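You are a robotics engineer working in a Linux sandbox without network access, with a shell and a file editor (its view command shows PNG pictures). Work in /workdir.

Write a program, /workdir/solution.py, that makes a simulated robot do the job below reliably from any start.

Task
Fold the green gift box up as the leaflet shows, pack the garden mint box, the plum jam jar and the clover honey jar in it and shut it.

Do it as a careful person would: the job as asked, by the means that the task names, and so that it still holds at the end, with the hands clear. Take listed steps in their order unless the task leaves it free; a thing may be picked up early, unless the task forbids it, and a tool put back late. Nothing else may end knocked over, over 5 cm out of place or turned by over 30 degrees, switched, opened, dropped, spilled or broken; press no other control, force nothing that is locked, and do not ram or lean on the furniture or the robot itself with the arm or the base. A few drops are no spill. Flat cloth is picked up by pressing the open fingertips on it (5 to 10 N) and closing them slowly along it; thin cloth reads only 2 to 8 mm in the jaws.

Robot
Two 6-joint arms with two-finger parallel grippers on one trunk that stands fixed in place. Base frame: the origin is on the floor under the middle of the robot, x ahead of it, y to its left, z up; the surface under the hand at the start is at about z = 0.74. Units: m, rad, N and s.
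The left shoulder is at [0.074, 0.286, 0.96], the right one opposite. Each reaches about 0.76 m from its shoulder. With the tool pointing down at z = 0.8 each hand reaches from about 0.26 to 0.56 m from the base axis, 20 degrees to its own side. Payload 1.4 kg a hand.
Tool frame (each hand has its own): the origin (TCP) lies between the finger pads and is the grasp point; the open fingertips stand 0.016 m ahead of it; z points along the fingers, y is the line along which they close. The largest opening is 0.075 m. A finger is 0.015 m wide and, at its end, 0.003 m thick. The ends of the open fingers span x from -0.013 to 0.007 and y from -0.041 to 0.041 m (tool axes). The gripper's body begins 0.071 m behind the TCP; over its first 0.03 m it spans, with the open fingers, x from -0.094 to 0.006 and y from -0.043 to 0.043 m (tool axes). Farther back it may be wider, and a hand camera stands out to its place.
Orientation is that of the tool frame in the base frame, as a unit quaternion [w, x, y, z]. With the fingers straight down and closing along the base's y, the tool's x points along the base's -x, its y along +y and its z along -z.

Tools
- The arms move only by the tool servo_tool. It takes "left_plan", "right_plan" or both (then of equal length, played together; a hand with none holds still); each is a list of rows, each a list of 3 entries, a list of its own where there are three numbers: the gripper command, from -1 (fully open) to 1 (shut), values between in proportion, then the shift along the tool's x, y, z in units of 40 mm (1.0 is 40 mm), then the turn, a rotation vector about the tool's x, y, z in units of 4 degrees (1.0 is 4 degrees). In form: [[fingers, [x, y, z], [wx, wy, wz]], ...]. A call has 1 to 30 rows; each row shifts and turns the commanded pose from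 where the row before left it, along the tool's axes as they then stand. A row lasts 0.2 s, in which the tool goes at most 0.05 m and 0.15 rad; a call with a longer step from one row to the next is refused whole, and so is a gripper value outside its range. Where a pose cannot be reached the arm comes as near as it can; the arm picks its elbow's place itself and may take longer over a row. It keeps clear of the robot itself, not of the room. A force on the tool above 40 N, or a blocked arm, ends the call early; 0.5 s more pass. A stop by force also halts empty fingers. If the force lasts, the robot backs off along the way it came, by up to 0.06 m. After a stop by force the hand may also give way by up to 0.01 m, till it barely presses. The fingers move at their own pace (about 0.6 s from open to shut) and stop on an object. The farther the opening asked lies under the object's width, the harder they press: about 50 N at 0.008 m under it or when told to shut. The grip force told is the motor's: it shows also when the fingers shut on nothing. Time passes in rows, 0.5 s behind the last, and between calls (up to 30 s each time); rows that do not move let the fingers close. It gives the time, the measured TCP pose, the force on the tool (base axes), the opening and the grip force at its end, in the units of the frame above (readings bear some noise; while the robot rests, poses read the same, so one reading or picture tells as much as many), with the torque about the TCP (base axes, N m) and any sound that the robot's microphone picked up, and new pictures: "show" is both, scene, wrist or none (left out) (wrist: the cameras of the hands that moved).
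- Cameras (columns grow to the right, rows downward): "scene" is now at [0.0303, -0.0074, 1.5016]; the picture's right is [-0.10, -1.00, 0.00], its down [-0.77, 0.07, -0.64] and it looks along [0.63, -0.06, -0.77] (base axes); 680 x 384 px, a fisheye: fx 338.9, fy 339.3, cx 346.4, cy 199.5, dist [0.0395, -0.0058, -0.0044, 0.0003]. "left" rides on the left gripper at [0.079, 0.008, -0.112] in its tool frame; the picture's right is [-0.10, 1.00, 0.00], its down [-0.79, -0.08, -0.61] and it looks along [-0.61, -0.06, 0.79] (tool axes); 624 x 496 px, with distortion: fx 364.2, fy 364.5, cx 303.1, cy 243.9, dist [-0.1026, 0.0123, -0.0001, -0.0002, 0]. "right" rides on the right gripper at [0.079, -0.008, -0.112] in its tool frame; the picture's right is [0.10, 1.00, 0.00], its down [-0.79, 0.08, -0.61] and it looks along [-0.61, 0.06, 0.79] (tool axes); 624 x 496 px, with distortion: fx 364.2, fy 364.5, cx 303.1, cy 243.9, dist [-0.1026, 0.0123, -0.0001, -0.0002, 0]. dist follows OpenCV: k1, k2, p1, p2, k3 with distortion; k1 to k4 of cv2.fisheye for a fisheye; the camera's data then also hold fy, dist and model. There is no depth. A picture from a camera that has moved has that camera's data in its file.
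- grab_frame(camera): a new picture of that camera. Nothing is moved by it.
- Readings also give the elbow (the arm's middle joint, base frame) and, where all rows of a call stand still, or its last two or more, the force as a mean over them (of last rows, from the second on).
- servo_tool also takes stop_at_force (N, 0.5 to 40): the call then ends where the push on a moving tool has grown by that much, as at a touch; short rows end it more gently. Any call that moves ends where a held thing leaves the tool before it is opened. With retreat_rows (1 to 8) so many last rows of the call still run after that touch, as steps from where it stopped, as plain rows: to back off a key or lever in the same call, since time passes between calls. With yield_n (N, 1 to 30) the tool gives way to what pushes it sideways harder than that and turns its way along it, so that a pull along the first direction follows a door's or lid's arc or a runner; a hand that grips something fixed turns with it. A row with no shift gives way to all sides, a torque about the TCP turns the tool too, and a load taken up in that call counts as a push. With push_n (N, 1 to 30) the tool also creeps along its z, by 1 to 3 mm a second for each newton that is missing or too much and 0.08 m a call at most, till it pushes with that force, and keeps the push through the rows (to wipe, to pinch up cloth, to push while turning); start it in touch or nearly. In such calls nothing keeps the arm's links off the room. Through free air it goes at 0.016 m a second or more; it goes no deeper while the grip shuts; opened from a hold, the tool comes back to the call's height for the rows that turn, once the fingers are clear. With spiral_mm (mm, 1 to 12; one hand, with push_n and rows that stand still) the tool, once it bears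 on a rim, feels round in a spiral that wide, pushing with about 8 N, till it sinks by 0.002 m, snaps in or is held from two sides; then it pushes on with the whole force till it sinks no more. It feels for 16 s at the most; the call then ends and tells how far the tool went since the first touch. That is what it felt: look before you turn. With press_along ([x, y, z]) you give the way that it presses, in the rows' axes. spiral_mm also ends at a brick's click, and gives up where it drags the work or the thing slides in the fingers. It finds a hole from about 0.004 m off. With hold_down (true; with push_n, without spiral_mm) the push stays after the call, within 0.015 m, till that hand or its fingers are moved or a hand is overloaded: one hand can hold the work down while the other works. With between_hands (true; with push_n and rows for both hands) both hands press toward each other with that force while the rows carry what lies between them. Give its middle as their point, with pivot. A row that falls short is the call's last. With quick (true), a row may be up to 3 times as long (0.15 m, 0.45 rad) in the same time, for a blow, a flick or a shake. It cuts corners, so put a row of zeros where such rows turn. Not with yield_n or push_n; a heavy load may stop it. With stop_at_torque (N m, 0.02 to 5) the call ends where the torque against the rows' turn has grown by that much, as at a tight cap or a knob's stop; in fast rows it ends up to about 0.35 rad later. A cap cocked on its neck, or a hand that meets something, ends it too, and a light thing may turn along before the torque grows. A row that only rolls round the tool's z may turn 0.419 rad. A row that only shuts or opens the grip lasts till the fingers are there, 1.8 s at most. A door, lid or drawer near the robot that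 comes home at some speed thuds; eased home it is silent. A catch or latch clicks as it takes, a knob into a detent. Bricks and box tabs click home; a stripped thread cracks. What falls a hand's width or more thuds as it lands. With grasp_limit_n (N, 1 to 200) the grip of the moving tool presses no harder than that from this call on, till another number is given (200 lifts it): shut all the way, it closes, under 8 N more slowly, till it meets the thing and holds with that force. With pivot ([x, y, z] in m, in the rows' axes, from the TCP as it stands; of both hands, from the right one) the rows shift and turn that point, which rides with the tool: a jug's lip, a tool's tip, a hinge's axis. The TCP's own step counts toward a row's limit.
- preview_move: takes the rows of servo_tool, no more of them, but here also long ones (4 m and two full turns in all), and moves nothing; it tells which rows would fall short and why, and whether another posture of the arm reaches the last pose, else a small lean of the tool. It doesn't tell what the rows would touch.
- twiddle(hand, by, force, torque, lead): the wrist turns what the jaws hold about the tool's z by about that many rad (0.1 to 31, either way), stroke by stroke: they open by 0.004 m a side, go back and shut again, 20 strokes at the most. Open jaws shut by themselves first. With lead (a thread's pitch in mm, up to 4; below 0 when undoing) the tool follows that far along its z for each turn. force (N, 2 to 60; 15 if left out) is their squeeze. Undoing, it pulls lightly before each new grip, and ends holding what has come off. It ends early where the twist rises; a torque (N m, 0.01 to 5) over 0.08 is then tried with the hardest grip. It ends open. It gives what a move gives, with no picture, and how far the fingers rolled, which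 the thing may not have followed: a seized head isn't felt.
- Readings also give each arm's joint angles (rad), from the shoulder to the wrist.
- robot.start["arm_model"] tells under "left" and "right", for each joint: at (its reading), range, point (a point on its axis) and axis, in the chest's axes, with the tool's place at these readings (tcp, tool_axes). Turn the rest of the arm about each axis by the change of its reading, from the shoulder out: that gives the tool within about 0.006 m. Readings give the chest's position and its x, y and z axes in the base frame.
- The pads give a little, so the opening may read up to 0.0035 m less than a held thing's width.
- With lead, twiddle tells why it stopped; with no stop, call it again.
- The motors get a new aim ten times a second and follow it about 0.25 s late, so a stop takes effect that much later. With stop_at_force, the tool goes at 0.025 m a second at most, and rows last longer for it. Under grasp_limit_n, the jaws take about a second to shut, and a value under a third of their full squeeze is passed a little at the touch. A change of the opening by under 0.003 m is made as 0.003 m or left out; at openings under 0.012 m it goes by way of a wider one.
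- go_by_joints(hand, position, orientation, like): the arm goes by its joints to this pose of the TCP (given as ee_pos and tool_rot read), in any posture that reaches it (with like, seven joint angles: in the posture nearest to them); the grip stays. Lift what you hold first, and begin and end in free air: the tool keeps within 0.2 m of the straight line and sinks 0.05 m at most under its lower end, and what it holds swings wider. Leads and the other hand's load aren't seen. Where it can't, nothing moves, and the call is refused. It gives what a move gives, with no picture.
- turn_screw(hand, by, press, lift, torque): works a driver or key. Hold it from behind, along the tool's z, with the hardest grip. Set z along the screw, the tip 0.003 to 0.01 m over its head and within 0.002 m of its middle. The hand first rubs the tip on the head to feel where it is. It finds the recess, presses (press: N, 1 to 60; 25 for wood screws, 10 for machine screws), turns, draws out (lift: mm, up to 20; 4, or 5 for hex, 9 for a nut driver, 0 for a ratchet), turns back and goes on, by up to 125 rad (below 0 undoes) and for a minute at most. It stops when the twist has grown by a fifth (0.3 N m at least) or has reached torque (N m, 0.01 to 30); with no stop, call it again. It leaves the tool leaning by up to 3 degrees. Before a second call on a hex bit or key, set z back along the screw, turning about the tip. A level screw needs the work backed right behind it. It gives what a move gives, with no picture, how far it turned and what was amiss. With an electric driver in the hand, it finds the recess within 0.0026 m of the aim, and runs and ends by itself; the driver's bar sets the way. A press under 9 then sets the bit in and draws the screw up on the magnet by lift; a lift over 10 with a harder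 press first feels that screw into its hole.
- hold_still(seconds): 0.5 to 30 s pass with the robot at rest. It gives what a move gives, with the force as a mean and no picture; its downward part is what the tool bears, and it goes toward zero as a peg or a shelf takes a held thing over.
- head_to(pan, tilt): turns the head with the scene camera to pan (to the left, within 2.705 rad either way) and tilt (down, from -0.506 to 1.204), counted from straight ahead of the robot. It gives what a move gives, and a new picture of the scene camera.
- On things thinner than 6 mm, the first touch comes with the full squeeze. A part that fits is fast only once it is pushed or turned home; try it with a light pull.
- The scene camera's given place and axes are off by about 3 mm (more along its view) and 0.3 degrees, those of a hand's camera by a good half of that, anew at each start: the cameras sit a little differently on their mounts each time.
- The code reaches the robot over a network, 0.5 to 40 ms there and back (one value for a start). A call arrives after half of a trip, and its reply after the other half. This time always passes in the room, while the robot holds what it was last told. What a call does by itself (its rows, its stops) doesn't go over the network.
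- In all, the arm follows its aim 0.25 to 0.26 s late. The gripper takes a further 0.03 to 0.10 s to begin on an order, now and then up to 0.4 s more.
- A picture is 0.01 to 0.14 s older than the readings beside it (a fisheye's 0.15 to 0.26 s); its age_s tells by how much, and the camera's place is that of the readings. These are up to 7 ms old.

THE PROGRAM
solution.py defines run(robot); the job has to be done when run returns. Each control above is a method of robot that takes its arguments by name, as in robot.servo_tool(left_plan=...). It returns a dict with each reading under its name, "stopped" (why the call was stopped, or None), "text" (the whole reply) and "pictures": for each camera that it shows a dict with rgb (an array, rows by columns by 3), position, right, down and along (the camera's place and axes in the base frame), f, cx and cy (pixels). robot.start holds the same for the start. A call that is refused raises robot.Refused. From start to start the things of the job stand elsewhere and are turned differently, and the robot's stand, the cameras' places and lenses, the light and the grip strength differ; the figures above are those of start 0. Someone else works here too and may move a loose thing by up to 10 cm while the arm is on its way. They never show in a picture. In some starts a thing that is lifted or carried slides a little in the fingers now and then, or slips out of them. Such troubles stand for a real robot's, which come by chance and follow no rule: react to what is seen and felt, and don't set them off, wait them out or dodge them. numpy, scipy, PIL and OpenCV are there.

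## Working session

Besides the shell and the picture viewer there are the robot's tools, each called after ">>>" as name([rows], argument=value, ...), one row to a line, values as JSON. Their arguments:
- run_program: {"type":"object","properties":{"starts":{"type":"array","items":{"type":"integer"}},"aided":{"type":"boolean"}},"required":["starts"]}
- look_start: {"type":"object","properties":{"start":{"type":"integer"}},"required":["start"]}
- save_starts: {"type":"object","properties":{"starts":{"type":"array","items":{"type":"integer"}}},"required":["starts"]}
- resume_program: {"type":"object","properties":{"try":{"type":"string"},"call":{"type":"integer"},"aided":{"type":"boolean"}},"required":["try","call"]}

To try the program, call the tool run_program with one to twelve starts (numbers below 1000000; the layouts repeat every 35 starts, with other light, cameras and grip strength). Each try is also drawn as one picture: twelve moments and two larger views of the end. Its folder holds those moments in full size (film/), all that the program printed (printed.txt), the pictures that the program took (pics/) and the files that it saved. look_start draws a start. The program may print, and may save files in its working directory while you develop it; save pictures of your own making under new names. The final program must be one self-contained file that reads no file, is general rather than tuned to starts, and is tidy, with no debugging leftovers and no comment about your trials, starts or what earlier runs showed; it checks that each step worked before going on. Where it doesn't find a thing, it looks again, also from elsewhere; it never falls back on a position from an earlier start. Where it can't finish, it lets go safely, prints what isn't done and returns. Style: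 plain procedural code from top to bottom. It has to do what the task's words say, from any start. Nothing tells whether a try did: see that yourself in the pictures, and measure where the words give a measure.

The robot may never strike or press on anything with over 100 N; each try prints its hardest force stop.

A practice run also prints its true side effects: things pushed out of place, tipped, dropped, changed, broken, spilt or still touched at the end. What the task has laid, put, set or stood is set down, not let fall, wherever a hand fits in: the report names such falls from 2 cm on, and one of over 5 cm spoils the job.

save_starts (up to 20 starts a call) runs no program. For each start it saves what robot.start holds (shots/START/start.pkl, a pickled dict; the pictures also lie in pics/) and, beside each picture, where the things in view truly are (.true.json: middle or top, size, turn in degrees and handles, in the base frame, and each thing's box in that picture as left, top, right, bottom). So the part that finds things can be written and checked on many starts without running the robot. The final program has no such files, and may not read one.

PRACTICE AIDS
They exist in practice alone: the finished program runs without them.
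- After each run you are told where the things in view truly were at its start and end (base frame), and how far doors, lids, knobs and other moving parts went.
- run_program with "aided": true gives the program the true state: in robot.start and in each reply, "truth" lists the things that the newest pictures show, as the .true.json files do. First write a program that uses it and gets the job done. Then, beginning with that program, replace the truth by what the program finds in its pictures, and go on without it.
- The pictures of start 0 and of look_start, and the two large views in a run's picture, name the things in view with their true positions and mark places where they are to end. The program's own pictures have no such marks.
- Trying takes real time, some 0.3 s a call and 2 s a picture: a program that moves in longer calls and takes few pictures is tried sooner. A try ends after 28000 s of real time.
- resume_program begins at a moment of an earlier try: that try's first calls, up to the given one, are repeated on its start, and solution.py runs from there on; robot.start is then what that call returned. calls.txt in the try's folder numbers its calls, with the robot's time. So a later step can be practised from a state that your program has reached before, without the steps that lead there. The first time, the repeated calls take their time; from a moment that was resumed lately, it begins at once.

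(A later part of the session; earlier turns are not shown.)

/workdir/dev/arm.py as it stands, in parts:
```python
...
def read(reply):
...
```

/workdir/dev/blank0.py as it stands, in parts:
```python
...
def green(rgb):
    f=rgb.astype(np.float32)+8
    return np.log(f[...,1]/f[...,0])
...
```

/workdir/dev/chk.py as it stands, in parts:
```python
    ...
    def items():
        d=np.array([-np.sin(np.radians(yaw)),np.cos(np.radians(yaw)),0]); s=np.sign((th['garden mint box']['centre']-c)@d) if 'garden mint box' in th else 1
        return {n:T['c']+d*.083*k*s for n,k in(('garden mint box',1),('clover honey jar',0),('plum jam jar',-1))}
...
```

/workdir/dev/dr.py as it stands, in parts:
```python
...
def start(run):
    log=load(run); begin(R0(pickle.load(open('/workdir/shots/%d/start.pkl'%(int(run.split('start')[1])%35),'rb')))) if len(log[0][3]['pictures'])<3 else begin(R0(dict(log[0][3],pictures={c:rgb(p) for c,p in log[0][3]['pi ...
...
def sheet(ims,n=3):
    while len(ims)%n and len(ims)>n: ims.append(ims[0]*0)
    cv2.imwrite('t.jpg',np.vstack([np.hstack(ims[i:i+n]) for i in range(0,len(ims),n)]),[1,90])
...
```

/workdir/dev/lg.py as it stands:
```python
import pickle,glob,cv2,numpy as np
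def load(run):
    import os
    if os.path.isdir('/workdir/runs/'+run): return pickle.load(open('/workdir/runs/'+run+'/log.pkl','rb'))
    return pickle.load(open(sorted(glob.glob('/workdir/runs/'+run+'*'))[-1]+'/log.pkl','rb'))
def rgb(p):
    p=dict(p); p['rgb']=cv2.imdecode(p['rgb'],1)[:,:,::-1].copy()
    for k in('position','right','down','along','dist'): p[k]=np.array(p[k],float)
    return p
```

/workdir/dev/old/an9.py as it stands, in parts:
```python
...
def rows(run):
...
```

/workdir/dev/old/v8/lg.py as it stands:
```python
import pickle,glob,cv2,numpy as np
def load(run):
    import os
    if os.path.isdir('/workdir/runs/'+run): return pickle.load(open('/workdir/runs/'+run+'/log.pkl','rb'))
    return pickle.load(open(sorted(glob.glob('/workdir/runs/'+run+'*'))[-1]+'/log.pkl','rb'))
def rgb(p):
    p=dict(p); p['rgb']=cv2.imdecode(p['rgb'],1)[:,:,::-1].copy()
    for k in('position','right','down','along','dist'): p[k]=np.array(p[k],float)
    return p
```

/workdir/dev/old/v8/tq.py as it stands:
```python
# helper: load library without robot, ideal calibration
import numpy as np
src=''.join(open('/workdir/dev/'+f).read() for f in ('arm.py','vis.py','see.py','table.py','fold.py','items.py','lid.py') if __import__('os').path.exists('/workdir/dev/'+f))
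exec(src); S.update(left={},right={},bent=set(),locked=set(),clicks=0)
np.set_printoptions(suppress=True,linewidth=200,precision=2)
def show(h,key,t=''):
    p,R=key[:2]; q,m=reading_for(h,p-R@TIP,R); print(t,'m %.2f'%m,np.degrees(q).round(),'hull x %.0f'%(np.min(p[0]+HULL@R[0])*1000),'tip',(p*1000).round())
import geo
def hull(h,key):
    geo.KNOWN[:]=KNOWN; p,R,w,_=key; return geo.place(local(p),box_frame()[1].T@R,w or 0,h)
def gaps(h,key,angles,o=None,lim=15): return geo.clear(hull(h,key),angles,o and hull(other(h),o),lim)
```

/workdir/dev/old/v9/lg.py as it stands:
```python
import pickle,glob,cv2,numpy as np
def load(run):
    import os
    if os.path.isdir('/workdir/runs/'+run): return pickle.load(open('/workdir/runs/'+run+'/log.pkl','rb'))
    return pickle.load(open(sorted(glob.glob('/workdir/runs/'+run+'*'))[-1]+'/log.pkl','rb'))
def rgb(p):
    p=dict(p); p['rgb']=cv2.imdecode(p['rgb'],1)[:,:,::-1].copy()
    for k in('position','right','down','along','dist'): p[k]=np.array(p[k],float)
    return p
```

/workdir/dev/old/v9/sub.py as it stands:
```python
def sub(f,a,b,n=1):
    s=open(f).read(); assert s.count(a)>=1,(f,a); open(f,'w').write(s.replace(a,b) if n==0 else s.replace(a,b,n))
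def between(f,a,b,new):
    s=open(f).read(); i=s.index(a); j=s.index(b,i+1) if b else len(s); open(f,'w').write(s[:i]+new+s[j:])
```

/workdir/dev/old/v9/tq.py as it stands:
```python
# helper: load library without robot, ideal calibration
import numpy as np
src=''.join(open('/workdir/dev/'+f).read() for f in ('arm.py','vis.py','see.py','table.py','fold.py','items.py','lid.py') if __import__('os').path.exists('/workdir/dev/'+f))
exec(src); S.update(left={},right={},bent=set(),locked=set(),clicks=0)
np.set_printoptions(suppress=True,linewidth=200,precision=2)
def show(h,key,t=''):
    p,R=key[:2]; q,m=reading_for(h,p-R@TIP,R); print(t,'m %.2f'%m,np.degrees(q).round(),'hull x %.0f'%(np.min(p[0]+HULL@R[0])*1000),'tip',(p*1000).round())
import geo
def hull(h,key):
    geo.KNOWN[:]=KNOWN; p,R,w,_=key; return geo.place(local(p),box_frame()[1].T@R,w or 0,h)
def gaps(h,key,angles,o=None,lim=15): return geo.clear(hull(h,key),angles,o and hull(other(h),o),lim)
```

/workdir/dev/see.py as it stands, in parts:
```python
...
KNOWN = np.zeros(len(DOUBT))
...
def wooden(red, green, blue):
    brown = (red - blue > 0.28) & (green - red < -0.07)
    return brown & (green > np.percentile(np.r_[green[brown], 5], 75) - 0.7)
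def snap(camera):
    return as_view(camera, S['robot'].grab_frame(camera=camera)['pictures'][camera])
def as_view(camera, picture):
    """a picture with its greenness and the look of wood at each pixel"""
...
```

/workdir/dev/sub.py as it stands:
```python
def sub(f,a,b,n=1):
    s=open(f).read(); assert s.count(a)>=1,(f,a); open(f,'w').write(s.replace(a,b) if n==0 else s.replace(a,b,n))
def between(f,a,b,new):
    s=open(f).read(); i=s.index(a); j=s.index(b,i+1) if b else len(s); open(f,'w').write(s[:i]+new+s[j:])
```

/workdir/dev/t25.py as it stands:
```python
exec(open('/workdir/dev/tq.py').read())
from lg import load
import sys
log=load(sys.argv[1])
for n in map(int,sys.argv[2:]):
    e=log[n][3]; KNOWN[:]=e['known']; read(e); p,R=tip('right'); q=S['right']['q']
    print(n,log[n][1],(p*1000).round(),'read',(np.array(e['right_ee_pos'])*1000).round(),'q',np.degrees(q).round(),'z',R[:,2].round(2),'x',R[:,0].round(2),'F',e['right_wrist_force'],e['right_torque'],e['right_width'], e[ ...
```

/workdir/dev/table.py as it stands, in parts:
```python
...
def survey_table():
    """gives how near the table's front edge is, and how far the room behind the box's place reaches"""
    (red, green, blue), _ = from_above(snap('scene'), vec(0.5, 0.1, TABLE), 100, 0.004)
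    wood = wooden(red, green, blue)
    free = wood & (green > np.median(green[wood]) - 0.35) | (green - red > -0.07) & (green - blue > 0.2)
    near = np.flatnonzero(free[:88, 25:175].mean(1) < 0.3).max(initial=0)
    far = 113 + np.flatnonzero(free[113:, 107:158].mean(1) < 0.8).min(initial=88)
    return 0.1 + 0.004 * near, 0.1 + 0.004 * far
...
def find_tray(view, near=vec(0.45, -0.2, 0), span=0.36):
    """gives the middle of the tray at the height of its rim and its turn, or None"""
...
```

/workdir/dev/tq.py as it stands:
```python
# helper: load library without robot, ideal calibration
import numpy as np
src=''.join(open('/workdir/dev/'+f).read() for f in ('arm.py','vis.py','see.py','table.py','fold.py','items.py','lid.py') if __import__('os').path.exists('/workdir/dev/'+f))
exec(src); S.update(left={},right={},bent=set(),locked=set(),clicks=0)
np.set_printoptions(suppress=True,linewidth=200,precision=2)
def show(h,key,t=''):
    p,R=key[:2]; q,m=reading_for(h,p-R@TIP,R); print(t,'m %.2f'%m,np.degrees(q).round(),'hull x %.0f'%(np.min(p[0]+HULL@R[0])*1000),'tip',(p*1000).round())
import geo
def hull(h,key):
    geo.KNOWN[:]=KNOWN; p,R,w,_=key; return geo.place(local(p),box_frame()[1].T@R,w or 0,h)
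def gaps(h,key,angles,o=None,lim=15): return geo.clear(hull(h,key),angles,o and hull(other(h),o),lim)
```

```bash
cd /workdir/dev && cat fl.py; python3 fl.py 088_start17 368 392 | cut -c1-200; python3 - <<'E'
from lg import load
log=load('088_start17'); print(log[376][3]['stopped'])
E
```

```text
# fl.py RUN n0 n1 : both hands' tips and forces (box frame) for these calls
import sys
exec(open('/workdir/dev/tq.py').read())
from lg import load
log=load(sys.argv[1]); S['left']={};S['right']={}
for n,name,kw,d in log[int(sys.argv[2]):int(sys.argv[3])+1]:
    if name in('grab_frame','preview_move'): continue
    KNOWN[:]=d['known']; read(d); Q=box_frame()[1]
    print(n,d['at'],*['%s %s F%s w%.0f'%(h[0],local(tip(h)[0]).round().astype(int),(S[h]['force']@Q).round().astype(int),S[h]['width']) for h in SIDE],str(d['stopped'] or '')[:30])
368 raise_front:15 l [-79  23   3] F[-2 -1 26] w0 r [-14 -33  57] F[-1 -2  0] w46 
369 raise_front:16 l [-79  23   2] F[-3 -2 27] w0 r [-14 -31  58] F[-2 -2 -1] w46 
370 raise_front:16 l [-78  23   2] F[-3 -2 28] w0 r [-14 -30  58] F[ 2 -4 -3] w46 
371 raise_front:16 l [-79  22   2] F[-3 -2 28] w0 r [-15 -31  59] F[ 1 -2 -2] w46 
372 raise_front:15 l [-79  23   2] F[-4 -2 26] w0 r [-14 -19  52] F[ 1 -3  3] w40 
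373 raise_front:16 l [-79  23   2] F[-3 -2 28] w0 r [-15 -18  55] F[ 0 -3  0] w40 
374 raise_front:16 l [-78  23   2] F[-2 -1 28] w0 r [-16 -18  55] F[ 0 -3  1] w40 
375 raise_front:16 l [-78  23   2] F[-2 -1 28] w0 r [-23 -16  61] F[-1 -1 -1] w40 
376 raise_front:15 l [-76  30   8] F[1 0 1] w0 r [-21  -5  44] F[ 0 -1  2] w26 stopped in row 5 (left hand): 
377 ease_off:3 l [-76  31   9] F[0 0 0] w0 r [-22  -6  45] F[ 1 -1  4] w26 
378 withdraw:4 l [-76  31   9] F[0 0 1] w0 r [-23  -5  46] F[ 1 -2  4] w27 
379 withdraw:9 l [-96  19  31] F[ 1  0 -2] w0 r [-23  -5  46] F[ 1 -1  3] w26 
380 withdraw:9 l [-115   16   52] F[ 1  0 -2] w0 r [-23  -5  46] F[1 0 2] w26 
381 withdraw:9 l [-114   18  144] F[ 0  0 -1] w0 r [-23  -5  46] F[1 0 3] w26 
382 stand_by:2 l [-214    9  131] F[ 0 -3 -1] w40 r [-23  -5  46] F[ 0 -2  3] w26 
383 ease_off:3 l [-215    9  131] F[ 1 -2 -1] w40 r [-23  -5  47] F[ 1 -1  3] w26 
384 withdraw:4 l [-215    9  131] F[ 1 -2 -1] w40 r [-25  -4  48] F[ 0 -1  2] w46 
385 withdraw:9 l [-215    9  132] F[ 1 -2 -1] w40 r [  0 -15  69] F[-2  2  0] w46 
386 withdraw:9 l [-215    9  132] F[ 0 -3 -1] w40 r [ 21 -26  85] F[-2  1 -1] w46 
387 withdraw:9 l [-216   10  132] F[ 0 -3 -1] w40 r [ 20 -26 149] F[ 0  1 -2] w46 
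388 stand_by:2 l [-216   10  132] F[ 0 -3  0] w40 r [223  15 136] F[ 1 -3  0] w40 
392 stand_by:2 l [-214  -38  131] F[ 0 -3 -1] w40 r [223  13 131] F[ 1 -3  0] w71 
stopped in row 5 (left hand): the force on the tool passed its limit at 40 N (the readings are from after the stop); the commanded pose is now the measured one
```

```bash
cd /workdir/dev && W=130 ./lk 088_start17 425 760 '^L|^Try|^!' | cut -d'|' -f1 | grep -B4 -A3 '^Try' | head -12; grep -B3 "out of the right" /workdir/runs/088_start17/out.txt | cut -c1-140; echo; W=150 ./lk 088_start7 560 900 '^L|^Try|^!|latch_side:(9|1[0-9]|2[0-9]) bear' | head -60
```

```text
L #728 carry:3 405 167 -89 err 3 4 0 203/1 
L #735 carry:3 394 116 -82 err 4 4 0 236/2 
L #743 pack:3 394 117 -81 err 4 5 1 293/3 
L #753 pack:7 394 117 -81 err 4 5 1 298/3 
Trying again, as a place is out of the right arm's reach
L #760 persist:18 393 118 -82 err 3 6 0 294/4,82/7 
item #748 garde s 0.68 ('err', array([1., 2.]), -3) true [0.593, -0.155, 0.758] 0
item #752 garde r 0.87 ('err', array([4., 1.]), -3) true [0.593, -0.155, 0.758] 0
L #753 pack:7 394 117 -81 err 4 5 1 298/3  | rfe=90 F=89 ro=90 rt=89 ri=90 rbe=90 lfe=90 B=89 lo=90 lt=89 li=90 lbe=90 lw=-3
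Trying again, as a place is out of the right arm's reach

L #574 raise_outer:24 348 168 -71 err 2 2 -1 271/3,51/3 ro 45(44) ri 27(28) | ri=28 ro=44 rfe=89 F=86 rbe=88 B=66 lfe=84 li=26 lbe=87 lw=3 lid=10
L #581 roll_side:11 349 169 -70 err 3 3 -0 227/9 ro 91(44) ri 84(79) | ri=79 ro=44 rfe=90 F=86 rbe=91 B=66 lfe=84 li=26 lbe=87 lw=3 lid=10
L #589 roll_side:15 351 168 -68 err 4 2 0 212/17 B 86(90) lid 18(12) | ri=84 ro=44 rfe=90 F=86 rbe=90 B=90 rw=-2 lfe=84 li=26 lbe=87 lid=12
L #592 latch_side:4 351 168 -67 err 4 2 1 186/16 | ri=138 ro=44 rfe=90 F=86 rbe=90 B=90 rw=-3 lfe=84 li=26 lbe=87 lw=-2 lid=12
 m #600 latch_side:10 bear 2 r [91.8 21.7 24.1] err [-3 -3 3] F [2 -5 7] w 34.6 1.0
 m #606 latch_side:14 bear 30 r [92.6 14.8 10.3] err [-2 -10 -11] F [1 -6 29] w 34.6 0.8
 m #616 latch_side:19 bear 28 r [97 18.1 12.6] err [2 -6 -9] F [2 -5 28] w 8.4 55.3
 m #630 latch_side:14 bear 32 r [88.4 18.1 11.6] err [-7 -6 -10] F [-0 -5 30] w 34.3 0.1
 m #640 latch_side:19 bear 30 r [98.2 19.5 11.6] err [3 -5 -10] F [2 -4 28] w 8.4 55.3
 m #652 latch_side:14 bear 30 r [88.5 20.8 13.5] err [-7 -4 -8] F [-1 -5 28] w 33.8 0.1
 m #662 latch_side:19 bear 31 r [98.9 20.9 11.7] err [4 -4 -10] F [2 -4 28] w 8.5 55.3
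 m #674 latch_side:14 bear 30 r [87.3 22 14] err [-8 -3 -7] F [-1 -4 28] w 34.0 0.0
 m #684 latch_side:19 bear 31 r [98.5 22.1 12.3] err [3 -2 -9] F [1 -3 30] w 8.5 54.5
Trying again, as the right tabs have not clicked
L #707 persist:18 342 164 -68 err 2 2 -0 286/11,93/16 ro 90(89) ri 3(138) | ri=138 ro=89 rfe=90 rt=68 F=86 rbe=90 B=91 rw=-2 lfe=83 li=25 lbe=86 lw=-3
L #715 roll_side:11 343 164 -68 err 4 2 -0 222/22 ro 88(87) ri 2(71) | ri=71 ro=87 rfe=89 rt=66 F=86 rbe=90 B=91 rw=-2 lfe=83 li=25 lbe=86 lw=-2 lid=9
L #718 roll_side:15 341 161 -66 err 5 1 1 213/30 B 90(92) lid 13(10) | ri=74 ro=78 rfe=88 rt=46 F=86 rbe=90 B=92 lfe=83 li=25 lbe=86 lid=10
L #721 latch_side:4 346 165 -65 err 4 2 0 191/9 | ri=104 ro=84 rfe=89 rt=29 F=86 rbe=90 B=92 rw=-4 lfe=83 li=25 lbe=86 lw=-2 lid=10
 m #727 latch_side:10 bear 6 r [92.3 21.6 19.4] err [-3 -3 -2] F [1 -5 11] w 34.1 0.2
 m #733 latch_side:14 bear 29 r [93.6 15.9 9.5] err [-1 -9 -12] F [1 -7 30] w 34.2 0.8
 m #743 latch_side:19 bear 27 r [97.7 17.6 12.6] err [3 -7 -9] F [2 -4 28] w 8.4 55.1
! #747 clamp:1 heard: click, click
L #762 fold_back_and_right:9 342 162 -64 err 4 1 0 297/11,112/7 B 91(92) lid 2(1) lw 3(5) | ri=90 ro=90 rfe=90 rt=90 F=86 rbe=90 B=92 lfe=83 li=25 lbe
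L #766 grip_side:2 341 163 -64 err 3 2 0 233/46,78/9 | ri=90 ro=90 rfe=90 rt=90 F=88 rbe=90 B=91 lfe=83 li=25 lbe=86 lw=5
L #779 carry:3 341 163 -64 err 3 2 0 None | ri=91 ro=90 rfe=90 rt=89 F=88 rbe=90 B=90 lfe=83 li=25 lbe=86 lw=5
Trying again, as the box is not seen as expected
L #806 persist:18 340 162 -64 err 2 1 0 303/6,116/1,77/7 lo -1(0) li 27(25) | ri=92 ro=90 rfe=90 rt=88 F=88 rbe=90 B=90 lfe=83 li=25 lbe=86 lw=5
L #810 grip_side:2 341 163 -64 err 3 2 0 237/41,82/4 | ri=92 ro=90 rfe=90 rt=88 F=88 rbe=90 B=90 lfe=83 li=25 lbe=86 lw=5
L #819 carry:3 341 164 -63 err 4 1 1 235/21 | ri=93 ro=90 rfe=90 rt=88 F=88 rbe=90 B=90 lfe=83 li=25 lbe=86 lw=5
L #825 carry:3 404 168 -88 err 4 1 0 192/23 | ri=93 ro=90 rfe=90 rt=88 F=88 rbe=90 B=90 lfe=83 li=25 lbe=86 lw=5
L #834 bend_wing_back:13 404 166 -87 err 4 -1 1 171/29,115/7 lid -2(-1) lw -8(-3) | ri=93 ro=90 rfe=90 rt=88 F=88 rbe=90 B=87 lfe=83 li=25 lbe=86 lw=-
L #840 raise_outer:8 404 166 -88 err 4 -1 0 183/33,51/9 | ri=93 ro=90 rfe=90 rt=88 F=88 rbe=90 B=87 lfe=83 li=25 lbe=86 lw=-3
L #862 raise_outer:24 404 168 -87 err 4 -1 1 179/37,34/4 lo 48(47) li 26(27) | ri=92 ro=90 rfe=90 rt=88 F=88 rbe=90 B=87 lfe=85 lo=47 li=27 lbe=87 lw=
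L #874 roll_side:11 405 170 -88 err 5 1 -0 142/40 lo 94(90) li 83(74) | ri=92 ro=90 rfe=90 rt=88 F=88 rbe=90 B=87 lfe=90 lo=90 lt=16 li=74 lbe=90 lw=-
L #879 latch_side:4 405 170 -88 err 5 1 -0 None | ri=92 ro=90 rfe=90 rt=88 F=88 rbe=90 B=87 lfe=90 lo=90 lt=12 li=139 lbe=90 lw=-3
Trying again, as the box is not seen as expected
L #895 persist:18 404 168 -87 err 4 -1 1 191/33,63/1 lo 52(51) li 80(78) | ri=92 ro=90 rfe=90 rt=88 F=88 rbe=90 B=87 lfe=85 lo=51 lt=3 li=78 lbe=87 lw
```

```bash
cd /workdir/dev && W=150 ./lk 088_start17 745 800 '^item|^!|^Try|move_item|bring' | head -14; python3 t25.py 088_start17 751 754 | cut -c1-120; python3 dr.py 088_start7 779 879 >/dev/null; cat dr.py | head -40
```

```text
item #748 garde s 0.68 ('err', ([1., 2]), -3) true [0.593, -0.155, 0.758] 0
item #752 garde r 0.87 ('err', ([4., 1]), -3) true [0.593, -0.155, 0.758] 0
Trying again, as a place is out of the right arm's reach
item #766 garde s 0.68 ('err', ([1., 2]), -3) true [0.593, -0.155, 0.758] 0
item #770 garde r 0.95 ('err', ([5., -1]), -1) true [0.593, -0.155, 0.758] 0
 m #772 move_item:4 r [302.6 157.6 54.6] err [4 -2 -2] F [0 1 1] w 71.1 0.1
 m #774 move_item:5 settled r [298.5 158.1 56.1] err [0 -1 -1] F [-1 4 -0] w 71.1 0.1
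 m #775 move_item:6 r [298.4 156.7 15.9] err [-0 -3 -1] F [-1 1 1] w 71.1 0.0
 m #777 move_item:7 settled r [298.5 159.6 16.7] err [0 0 -0] F [3 -6 0] w 71.1 0.1
 m #778 move_item:9 r [297.6 159 16.3] err [-1 -0 -1] F [2 -4 1] w 43.9 12.5
 m #779 bring:1 r [296.8 157.8 74.6] err [-1 -1 3] F [0 -1 -2] w 43.9 12.4
 m #781 bring:1 r [282.5 -55.1 76.6] err [2 -3 -1] F [-1 3 -1] w 43.9 12.4
item #797 garde s 0.71 ('err', ([-2., 3]), -1) true [0.404, -0.152, 0.753] 0
751 servo_tool [ 589. -133.  873.] read [ 586. -130.  887.] q [  26.   69.   21.   84.   11. -105.] z [ 0.17 -0.15 -0.97
# dr.py RUN n1 n2 ... : pictures of these calls with the model as it stood after the look
import sys,pickle
exec(''.join(open('/workdir/dev/'+f).read() for f in ('arm.py','vis.py','see.py','table.py')))
from lg import load,rgb
np.set_printoptions(suppress=True,linewidth=200,precision=3)
class R0:
    def __init__(s,st): s.start=st
def start(run):
    log=load(run); begin(R0(pickle.load(open('/workdir/shots/%d/start.pkl'%(int(run.split('start')[1])%35),'rb')))) if len(log[0][3]['pictures'])<3 else begin(R0(dict(log[0][3],pictures={c:rgb(p) for c,p in log[0][3]['pictures'].items()}))); return log
def draw(view,reach=3,size=620):
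    im=view['rgb'][:,:,::-1].copy(); turns,shifts=panels_in_room(); C,A,_=camera_pose(view)
    W=np.einsum('nij,nj->ni',turns[EDGE_PANEL],EDGE_POINT/1000)+shifts[EDGE_PANEL]; U=project(view,(W-C)@A)
    if view['camera']=='scene':
        lo,hi=U.min(0)-15,U.max(0)+15; k=min(size/(hi-lo)[0],size*.795/(hi-lo)[1]); o=(lo+hi)/2*k-[size/2,size*.4]
    else: k=size/624; o=np.zeros(2)
    im=cv2.warpAffine(im,np.array([[k,0,-o[0]],[0,k,-o[1]]]),(size,int(size*.795)),flags=cv2.INTER_CUBIC)
    pt=lambda u:tuple(int(v) for v in np.clip(np.rint(u*k-o),-999,9999))
    for u in U: cv2.circle(im,pt(u),1,(255,0,0),-1)
    P,_,g,of,_=match_edges(view,reach,turns,shifts,EDGE_PANEL>=0)
    if len(P):
      for u,e in zip(project(view,(P+g*(of/(g*g).sum(1))[:,None]-C)@A),of): cv2.circle(im,pt(u),1,(0,255,255) if abs(e)<1.2 else (0,0,255),-1)
    return im if view['camera']=='scene' else im[::-1,::-1].copy()
def sheet(ims,n=3):
    while len(ims)%n and len(ims)>n: ims.append(ims[0]*0)
    cv2.imwrite('t.jpg',np.vstack([np.hstack(ims[i:i+n]) for i in range(0,len(ims),n)]),[1,90])
if __name__=='__main__':
    import os
    ims=[]
    for a in sys.argv[1:]:
        if '_' in a: log=start(a); continue
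        n=int(a); nxt=next((e for e in log[n:] if e[1]!='grab_frame'),log[-1]); KNOWN[:]=nxt[3]['known']
        for c,p in log[n][3]['pictures'].items():
            v=as_view(c,rgb(p)); im=draw(v,size=int(os.environ.get('SZ',500))) if not os.environ.get('RAW') else (v['rgb'][::-1,::-1,::-1] if c!='scene' else cv2.resize(v['rgb'][40:334,130:500,::-1],(624,496),interpolation=cv2.INTER_CUBIC)).copy()
            cv2.putText(im,'%s %s'%(a,c),(4,16),0,0.55,(0,255,255),1); ims.append(im)
    sheet(ims,int(os.environ.get('N',3)))Traceback (most recent call last):
  File "/workdir/dev/t25.py", line 6, in <module>
    e=log[n][3]; KNOWN[:]=e['known']; read(e); p,R=tip('right'); q=S['right']['q']
                                      ~~~~^^^
  File "<string>", line 97, in read
KeyError: 'left_joint angles'
```

View /workdir/dev/t.jpg

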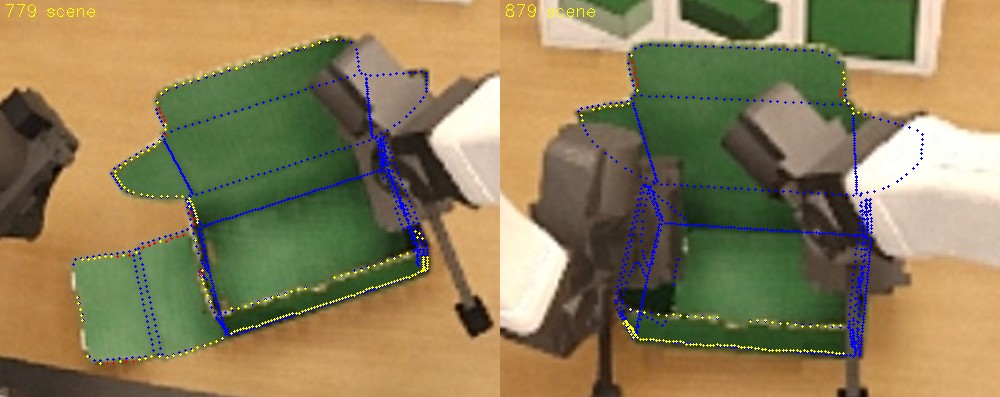

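```bash
cd /workdir/dev && cat > t26.py <<'E'
import sys,glob,os
from dr import *
def w2(red,green,blue,d=0.33):
    brown = (red - blue > 0.28) & (green - red < -0.07)
    brown &= green > np.percentile(np.r_[green[brown], 5], 75) - 0.7
    return brown & (red - blue > np.percentile(np.r_[(red - blue)[brown], 0],75) - d)
ims=[]
for run,ns in (('088_start7',(779,766)),('088_start26',(407,408)),('088_start17',(391,356)),('088_start22',(400,))):
    log=start(run)
    for n in ns:
        n=next(k for k in range(n,0,-1) if log[k][3]['pictures'])
        for c,p in log[n][3]['pictures'].items():
            im=rgb(p)['rgb']; r,g,b=np.log(cv2.GaussianBlur(im.astype(np.float32),(0,0),0.7)+8).transpose(2,0,1)
            a,bb=wooden(r,g,b),w2(r,g,b); o=im[:,:,::-1].copy(); o[a&~bb]=(255,0,255); o[bb]=o[bb]//2+np.uint8([0,0,120])
            print(run,n,c,np.percentile((r-b)[a],[10,25,50,75,90]).round(2)); ims.append(cv2.resize(o,(420,280)))
sheet(ims,4)
E
python3 t26.py
```

```text
088_start7 779 scene [0.31 0.36 0.63 0.77 1.01]
088_start7 766 right [0.6  0.62 0.65 0.68 0.73]
088_start26 407 scene [0.3  0.32 0.53 0.87 1.07]
088_start26 408 right [0.32 0.4  0.56 0.71 0.79]
088_start17 391 right [0.52 0.54 0.57 0.59 0.62]
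088_start17 356 right [0.3  0.35 0.46 0.64 0.77]
088_start22 382 right [0.35 0.52 0.68 0.84 0.91]
```

View /workdir/dev/t.jpg

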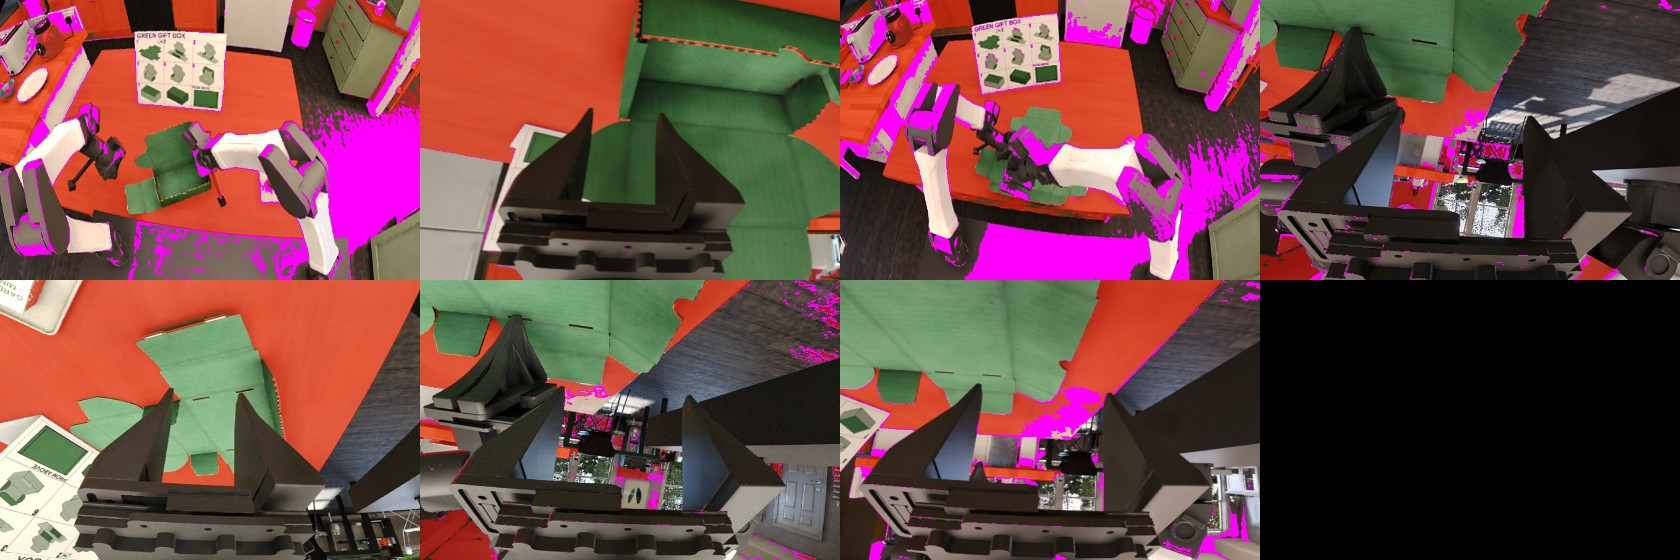

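```bash
cd /workdir/dev && (timeout 500 python3 t17.py - garden plum clover 2>&1 | tail -12 | cut -c1-200) ; python3 - <<'E'
from sub import *
sub('see.py',"""    return brown & (green > np.percentile(np.r_[green[brown], 5], 75) - 0.7)
""","""    brown &= green > np.percentile(np.r_[green[brown], 5], 75) - 0.7
    return brown & (red - blue > np.percentile(np.r_[(red - blue)[brown], 0], 75) - 0.33)
""")
E
cat t17.py | head -40
```

```text
 close err [3.6 6.4 7.3] 169.0 scene [3.2 4.4 6. ]
 low [('s8r', np.float32(0.0)), ('s33s', np.float32(0.0)), ('s25r', np.float32(0.6)), ('s0r', np.float32(0.64)), ('086__1#819s', np.float32(0.64)), ('086__1#780s', np.float32(0.64))]
 false [('s24r', np.float32(0.83), [0.81, 0.43, -0.2]), ('s16r', np.float32(0.81), [0.53, 0.55, -0.22]), ('s25r', np.float32(0.6), [0.43, 0.46, -0.28]), ('s30r', np.float32(0.89), [0.12, 0.47, -0.13])
clover honey jar 145 least 0.17
 bad [('077_11#750sP', np.float32(0.2), 999, None), ('086_22#796r', np.float32(0.31), 79, -127), ('s24r', np.float32(0.05), 999, None)]
 close err [4.3 7.  8.1] 169.0 scene [4.1 6.2 7.1]
 low [('s24r', np.float32(0.05)), ('077_11#750sP', np.float32(0.2)), ('s7s', np.float32(0.25)), ('078_30#664r', np.float32(0.26)), ('078_30#635r', np.float32(0.28)), ('086_22#796r', np.float32(0.31))]
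 false [('086__1#823r', np.float32(0.67), [0.36, 0.28, -0.38]), ('082_22#1024r', np.float32(0.53), [0.34, 0.29, -0.35]), ('s20s', np.float32(0.74), [0.33, 0.45, -0.19]), ('086_22#802r', np.float32(0.4
slide_trayright [6.5 1.9] [1.2 3.9]
seekscene [1.9 0.3] [3. 3.]
look_closelyright [ 2.2 -0.6] [5.3 3.4]
packscene [ 0.2 -1.5] [2.9 2.1]
import sys
exec(open('t16.py').read().split("if __name__")[0])
exec(open(sys.argv[1]).read()) if sys.argv[1]!='-' else 0
names=[n for n in LOOKS if n.split()[0] in sys.argv[2:]]
bm=best_match; rec={}
def best_match(maps,pattern,size,centre,cell,turns,margin=1):
    r=bm(maps,pattern,size,centre,cell,turns,margin)
    if cell==0.003:
        n=len(maps[0])//2; g=np.mgrid[-n:n+1,-n:n+1]*cell; far=np.hypot(g[0]+centre[0]-rec['c'][0],g[1]+centre[1]-rec['c'][1])>0.035
        k=int(size/cell/1000); x,y=np.mgrid[-k:k+1,-k:k+1]*cell*1000; best=(0,)
        for yaw in turns:
            sc=(lambda q:(np.min(q,0)+np.minimum(q,2*np.min(q,0)).mean(0))/2)([cv2.filter2D(np.float32(m),-1,np.float32(kk),borderType=cv2.BORDER_CONSTANT) for m,kk in zip(maps,pattern(x*cos(yaw)+y*sin(yaw),y*cos(yaw)-x*sin(yaw)))])*far
            sc[:margin]=sc[-margin:]=0; sc[:,:margin]=sc[:,-margin:]=0
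            i=np.unravel_index(sc.argmax(),sc.shape); best=max(best,(sc.max(),round(centre[0]+g[0][i],2),round(centre[1]+g[1][i],2)))
        rec['false']=best
    return r
B={}; res={n:[] for n in names}
for tag,at,v,th in samples():
    for name in names:
        t=th.get(name)
        if not t or at in('clear_the_way',): continue
        c=vec(*t['centre']); rec.update(c=c,false=(0,)); S['score']=0
        packed=at!='start' and at!='slide_tray' and (np.abs(local(c)[:2])<[100,60]).all()
        if packed and (v['camera']!='scene' or at!='pack'): continue
        col,known=from_above(v,c+UP*.013,22,0.001)
        if known.mean()<.99 or np.percentile(col.max(0),12)<4.45: continue
        if at in('start','slide_tray'): KNOWN[:2]=9
        r=find_item(name,v,*((world(NONE),.075,True) if packed else (vec(.45,-.18),.3) if v['camera']=='scene' else (c,.1)))
        e=np.linalg.norm((r[0]-c)[:2])*1000 if r else 999
        if r and e<15 and 'mint' in name and at!='start': B.setdefault(at+v['camera'],[]).append((r[0]-c)@turn(UP,t['yaw'])*1000)
        res[name].append((tag+v['camera'][0]+'P'*int(packed),S['score'],rec['false'],e,r and (r[1]-t['yaw']+180)%360-180,at))
for name,R in res.items():
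    print(name,len(R),'least',LOOKS[name][-1])
    print(' bad',[(t,round(s,2),round(e),y and round(y)) for t,s,f,e,y,at in R if e>(30 if t[-1]=='r' and at=='start' else 12) or 'mint' in name and abs(y)>12])
    E=np.array([r[3] for r in R if r[5]=='look_closely' and r[3]<20]); Y=np.array([r[4] for r in R if r[5]=='look_closely' and r[3]<20]); print(' close err',np.percentile(E,[50,90,100]).round(1),np.abs(Y).max(), 'scene',np.percentile([r[3] for r in R if r[5]=='seek' and r[3]<20],[50,90,100]).round(1))
    print(' low',[(t,round(s,2)) for t,s,*_ in sorted(R,key=lambda r:r[1])[:6]])
    print(' false',[(t,round(s,2),np.round(f,2).tolist()) for t,s,f,*_ in sorted(R,key=lambda r:-r[2][0])[:6]])
    0 and print(' ratio',[(t,round(f[0]/(s+1e-9),2)) for t,s,f,*_ in sorted(R,key=lambda r:-r[2][0]/(r[1]+1e-9))[:6]])
for k,b in B.items(): print(k,np.mean(b,0)[:2].round(1),np.std(b,0)[:2].round(1))
```

```bash
cd /workdir/dev && (timeout 500 python3 t17.py - garden plum clover 2>&1 | sed 's/np.float32//g' | grep -v false | cut -c1-210 | head -12); cat > t27.py <<'E'
import sys,glob,json,pickle
from dr import *
new=wooden
def old(red, green, blue):
    brown = (red - blue > 0.28) & (green - red < -0.07)
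    return brown & (green > np.percentile(np.r_[green[brown], 5], 75) - 0.7)
import dr
for d in sorted(glob.glob('/workdir/runs/08[268]_*')):
    run=d.split('/')[-1]; log=start(run)
    for n,name,kw,e in log:
        if e['pictures'] and (e['at'].startswith('survey_table') or e['at'].startswith('clear_the_way') or e['at'].startswith('put_tray')):
            KNOWN[:]=e['known']; v=as_view('scene',rgb(e['pictures']['scene'])); out=[]
            for f in (old,new):
                dr.wooden=f; dr.snap=lambda c:v
                if e['at'].startswith('survey'): out.append(np.round(dr.survey_table(),3))
                else: r=dr.find_tray(v); out.append(r and np.r_[r[0][:2],r[1]/1000])
            if out[0] is None or out[1] is None or np.abs(out[0]-out[1]).max()>0.003: print(run,n,e['at'],out)
print('done')
E
python3 t27.py
```

```text
garden mint box 108 least 0.5
 bad [('082_22#1395r', (0.05), 999, None), ('s29s', (0.43), 999, None), ('s6r', (0.77), 41, 109)]
 close err [ 6.7  9.3 11.2] 4.0 scene [3.6 6.1 7.6]
 low [('082_22#1395r', (0.05)), ('s29s', (0.43)), ('s17s', (0.63)), ('082_24#53r', (0.7)), ('s16r', (0.75)), ('077_11#646r', (0.75))]
plum jam jar 123 least 0.3
 bad [('s16r', (0.81), 31, -115), ('s24r', (0.83), 42, 82), ('s25r', (0.61), 31, 124), ('s33s', (0.0), 999, None), ('s8r', (0.0), 999, None)]
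 close err [3.6 6.4 7.3] 169.0 scene [3.2 4.2 6.1]
 low [('s8r', (0.0)), ('s33s', (0.0)), ('s25r', (0.61)), ('s0r', (0.64)), ('086__1#819s', (0.64)), ('086__1#780s', (0.64))]
clover honey jar 145 least 0.17
 bad [('077_11#750sP', (0.19), 999, None), ('s24r', (0.04), 999, None)]
 close err [4.1 6.9 8.1] 169.0 scene [4.1 6.  7.1]
 low [('s24r', (0.04)), ('077_11#750sP', (0.19)), ('s7s', (0.22)), ('078_30#664r', (0.26)), ('s12s', (0.26)), ('078_30#635r', (0.28))]
082_start24 50 survey_table:2 [array([0.224, 0.7  ]), array([0.224, 0.696])]
082_start28 51 survey_table:2 [array([0.312, 0.796]), array([0.312, 0.792])]
088_start15 59 survey_table:2 [array([0.184, 0.676]), array([0.184, 0.672])]
088_start26 53 survey_table:2 [array([0.272, 0.788]), array([0.272, 0.78 ])]
088_start5 50 survey_table:2 [array([0.184, 0.66 ]), array([0.184, 0.656])]
088_start7 53 survey_table:2 [array([0.188, 0.656]), array([0.188, 0.652])]
done
```

```bash
cd /workdir/dev && cat > t28.py <<'E'
import sys,glob,re
exec(open('/workdir/dev/tq.py').read())
from lg import load
for d in sorted(glob.glob('/workdir/runs/%s_*'%sys.argv[1])):
    run=d.split('/')[-1]; log=load(run); txt=open(d+'/out.txt').read()
    T={}; rounds=[]; 
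    for m in re.finditer(r'L #(\d+) latch_side:4 (\d+) (\d+) (-?\d+) err (\S+ \S+ \S+) (\S+).*\|(.*)',txt):
        n=int(m.group(1)); st=dict(kv.split('=') for kv in m.group(7).split()); 
        if m.group(6)=='None': continue
        end=next(k for k in range(n+1,len(log)) if not(log[k][3]['at'].startswith('latch_side') or log[k][3]['at'].startswith('clamp')))
        seg=txt[txt.index(m.group(0)):]; rows=[(int(a),h,np.array(p.split(),float),np.array(f.split(),float),w) for a,h,p,f,w in re.findall(r'm #(\d+) latch_side:19 bear \d+ (\w) \[(.*?)\] err \[.*?\] F \[(.*?)\] w (\S+)',seg) if int(a)<end]
        cl=[(k,log[k][3]['text'].count('click')) for k in range(n,end) if 'click' in log[k][3].get('text','')]
        if rows: print(run,rows[0][1],'x',m.group(2),'err',m.group(5),'F',st.get('F'),'B',st.get('B'),'rounds',len(rows),[c for k,c in cl],*['%s w%s'%(p.round().astype(int),w) for a,h,p,f,w in rows[:2]],'ears',[st.get(rows[0][1]+e) for e in('fe','be')])
E
python3 t28.py '08[268]' | sed 's/  */ /g'; for d in /workdir/runs/08[78]_*; do grep -hE 'move_item:(6|7 settled) r' $d/out.txt | sed -E 's/.*move_item:([67]).*err \[(.*)\] F \[(.*)\] w.*/\1 \2 \3/' | awk '{printf "%d/%d ", $4,$7}'; echo; done
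```

```text
0/-2 0/1 1/-2 0/2 
-1/1 0/0 0/2 -2/1 
0/0 -3/2 0/1 -1/0 
-1/-1 -1/-1 -1/-2 0/-2 
-1/-1 2/-3 0/-1 
11/31 11/23 8/12 
-3/1 -3/2 -1/1 
```

```bash
cd /workdir/dev && grep -m2 'latch_side:4' /workdir/runs/088_start15/out.txt | cut -c1-200; W=120 ./lk 088_start15 0 2000 'latch_side|clamp' | head -22
```

```text
L #555 latch_side:4 373 168 -66 err 0 2 1 165/3  | ri=140 rt=10 rfe=90 ro=45 F=85 B=90 rbe=90 lfe=85 lbe=86 li=26 lid=14 rw=-4
L #657 latch_side:4 407 172 -88 err 2 1 -0 114/6  | ri=91 rt=90 rfe=90 ro=90 F=88 B=86 lo=90 rbe=90 lfe=90 lbe=90 li=138 lt=12
L #555 latch_side:4 373 168 -66 err 0 2 1 165/3 | ri=140 rt=10 rfe=90 ro=45 F=85 B=90 rbe=90 lfe=85 lbe=86 li=26 lid=14 
 m #556 clamp:1 r [97.3 19.5 30.4] err [2 -5 -9] F [-3 2 -3] w 7.9 56.3
 m #557 clamp:1 r [94.9 20.7 34.9] err [-0 -4 -4] F [-2 1 -2] w 34.2 0.1
 m #558 clamp:1 r [93.5 20.1 20.9] err [-1 -4 -0] F [2 -6 12] w 34.2 1.1
 m #559 latch_side:10 r [92.8 21.1 22.6] err [-2 -3 1] F [1 -5 7] w 34.2 1.3
 m #559 latch_side:10 bear 3 r [92.8 21.1 22.6] err [-2 -3 1] F [1 -5 7] w 34.2 1.3
 m #560 clamp:1 r [92.8 21.1 22.6] err [-2 -3 1] F [1 -4 6] w 34.2 0.9
 m #562 latch_side:14 r [91.6 20.6 18.1] err [-3 -4 -3] F [-0 -4 17] w 34.2 0.0
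 m #564 latch_side:14 r [92.9 13.7 6.4] err [-2 -11 -15] F [0 -7 30] w 34.2 0.1
 m #564 latch_side:14 bear 31 r [92.9 13.7 6.4] err [-2 -11 -15] F [0 -7 30] w 34.2 0.1
 m #566 clamp:1 r [92.8 14 6.7] err [-2 -10 -15] F [0 -6 29] w 34.2 0.0
 m #568 clamp:1 r [90.9 22.9 20.4] err [-4 -2 -1] F [-0 -4 4] w 34.2 0.5
 m #569 clamp:1 r [97.4 22.7 21.3] err [2 -2 -0] F [2 -4 4] w 8.6 58.2
 m #571 clamp:1 r [96.4 19.6 16.5] err [1 -5 -5] F [1 -3 25] w 8.6 58.3
 m #573 latch_side:19 r [99.8 15.4 8.8] err [5 -9 -13] F [1 -5 28] w 8.6 58.3
 m #573 latch_side:19 bear 30 r [99.8 15.4 8.8] err [5 -9 -13] F [1 -5 28] w 8.6 58.3
! #575 clamp:1 heard: click, click
 m #575 clamp:1 r [99.9 15.5 7.7] err [5 -9 -14] F [1 -6 28] w 9.4 14.2
 m #577 clamp:1 r [99.4 15.7 8.2] err [4 -9 -13] F [1 -6 28] w 9.4 7.0
 m #579 clamp:1 r [97.2 16.3 7.5] err [2 -8 -14] F [0 -5 27] w 16.6 0.4
 m #581 latch_side:24 r [98.9 16.1 23.3] err [3 -8 -10] F [-1 0 -2] w 22.3 0.0
 m #582 latch_side:26 r [192 -5.8 108.4] err [2 0 -1] F [-1 3 -1] w 30.2 0.2
```

```bash
cd /workdir/dev && cat > t28.py <<'E'
import sys,glob,re,numpy as np
for d in sorted(glob.glob('/workdir/runs/%s_*'%sys.argv[1])):
    txt=open(d+'/out.txt').read()
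    for m in re.finditer(r'L #(\d+) latch_side:4 (\d+) (\d+) (-?\d+) err (\S+ \S+ \S+) (\S+).*\|(.*)',txt):
        st=dict(kv.split('=') for kv in m.group(7).split()); seg=txt[m.end():]; seg=seg[:seg.find('\nL #')]
        rows=re.findall(r'latch_side:19 bear \d+ (\w) \[(.*?)\] err \[.*?\] F \[(.*?)\] w (\S+)',seg)
        if rows: h=rows[0][0]; print(d[-11:].replace('start',''),h,'x',m.group(2),'err',m.group(5),'F',st.get('F'),'B',st.get('B'),'n',len(rows),'click',seg.count('click, click')*2+len(re.findall(r'heard: click\n',seg)),*['%s F%s w%s'%(np.array(p.split(),float).round().astype(int),np.array(f.split(),float).astype(int),w) for h,p,f,w in rows[:1]])
E
python3 t28.py '08[268]' | sed 's/  */ /g; s/\[ /[/g'
```

```text
082_22 r x 374 err 5 5 1 F 88 B 90 n 1 click 2 [97 16 8] F[0 -4 28] w8.4
082_22 l x 403 err 6 4 -1 F 89 B 87 n 1 click 2 [-97 17 18] F[-1 -1 28] w8.4
082_24 r x 375 err 9 5 0 F 87 B 90 n 1 click 2 [98 15 7] F[0 -1 30] w8.6
082_24 l x 405 err 10 3 -1 F 88 B 85 n 1 click 2 [-94 19 16] F[-2 -2 31] w8.4
/086_1 r x 351 err 3 1 0 F 86 B 90 n 1 click 2 [99 16 10] F[2 -4 29] w8.6
/086_1 l x 405 err 3 -1 -0 F 88 B 87 n 1 click 2 [-96 22 16] F[0 0 29] w8.3
086_22 r x 381 err 5 6 1 F 86 B 90 n 1 click 2 [96 18 10] F[1 -5 28] w8.4
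086_22 l x 407 err 6 5 -0 F 88 B 87 n 1 click 2 [-96 22 18] F[-1 1 29] w8.4
086_28 r x 382 err -1 3 0 F 88 B 90 n 1 click 2 [98 13 3] F[-1 0 29] w8.5
086_28 l x 404 err -1 2 -0 F 88 B 88 n 1 click 2 [-94 18 17] F[-1 -4 31] w8.5
088_15 r x 373 err 0 2 1 F 85 B 90 n 1 click 2 [100 15 9] F[1 -5 28] w8.6
088_15 l x 407 err 2 1 -0 F 88 B 86 n 1 click 2 [-92 20 13] F[2 5 29] w8.3
088_17 r x 363 err 2 6 0 F 87 B 90 n 1 click 2 [100 14 10] F[1 -4 28] w8.4
088_17 l x 405 err 4 5 1 F 88 B 88 n 1 click 2 [-95 19 19] F[-1 -5 29] w8.4
088_22 r x 376 err 5 5 1 F 85 B 90 n 1 click 2 [97 17 8] F[0 -4 30] w8.6
088_22 l x 408 err 6 4 -0 F 88 B 86 n 1 click 2 [-94 25 21] F[-2 -3 28] w8.4
088_26 r x 373 err 8 4 -0 F 86 B 90 n 1 click 2 [99 13 3] F[1 -3 29] w8.6
088_26 l x 405 err 8 2 -0 F 88 B 86 n 1 click 2 [-95 20 18] F[-2 -1 32] w8.4
/088_5 r x 358 err -0 4 1 F 85 B 90 n 1 click 2 [97 15 8] F[1 -3 28] w8.6
/088_5 l x 405 err 2 4 -0 F 88 B 86 n 1 click 2 [-94 24 19] F[-2 -2 28] w8.4
/088_7 r x 351 err 4 2 1 F 86 B 90 n 4 click 0 [97 18 13] F[2 -5 28] w8.4
/088_7 r x 346 err 4 2 0 F 86 B 92 n 1 click 2 [98 18 13] F[2 -4 28] w8.4
/088_7 l x 404 err 5 0 -0 F 88 B 87 n 1 click 2 [-96 22 16] F[0 0 28] w8.4
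```

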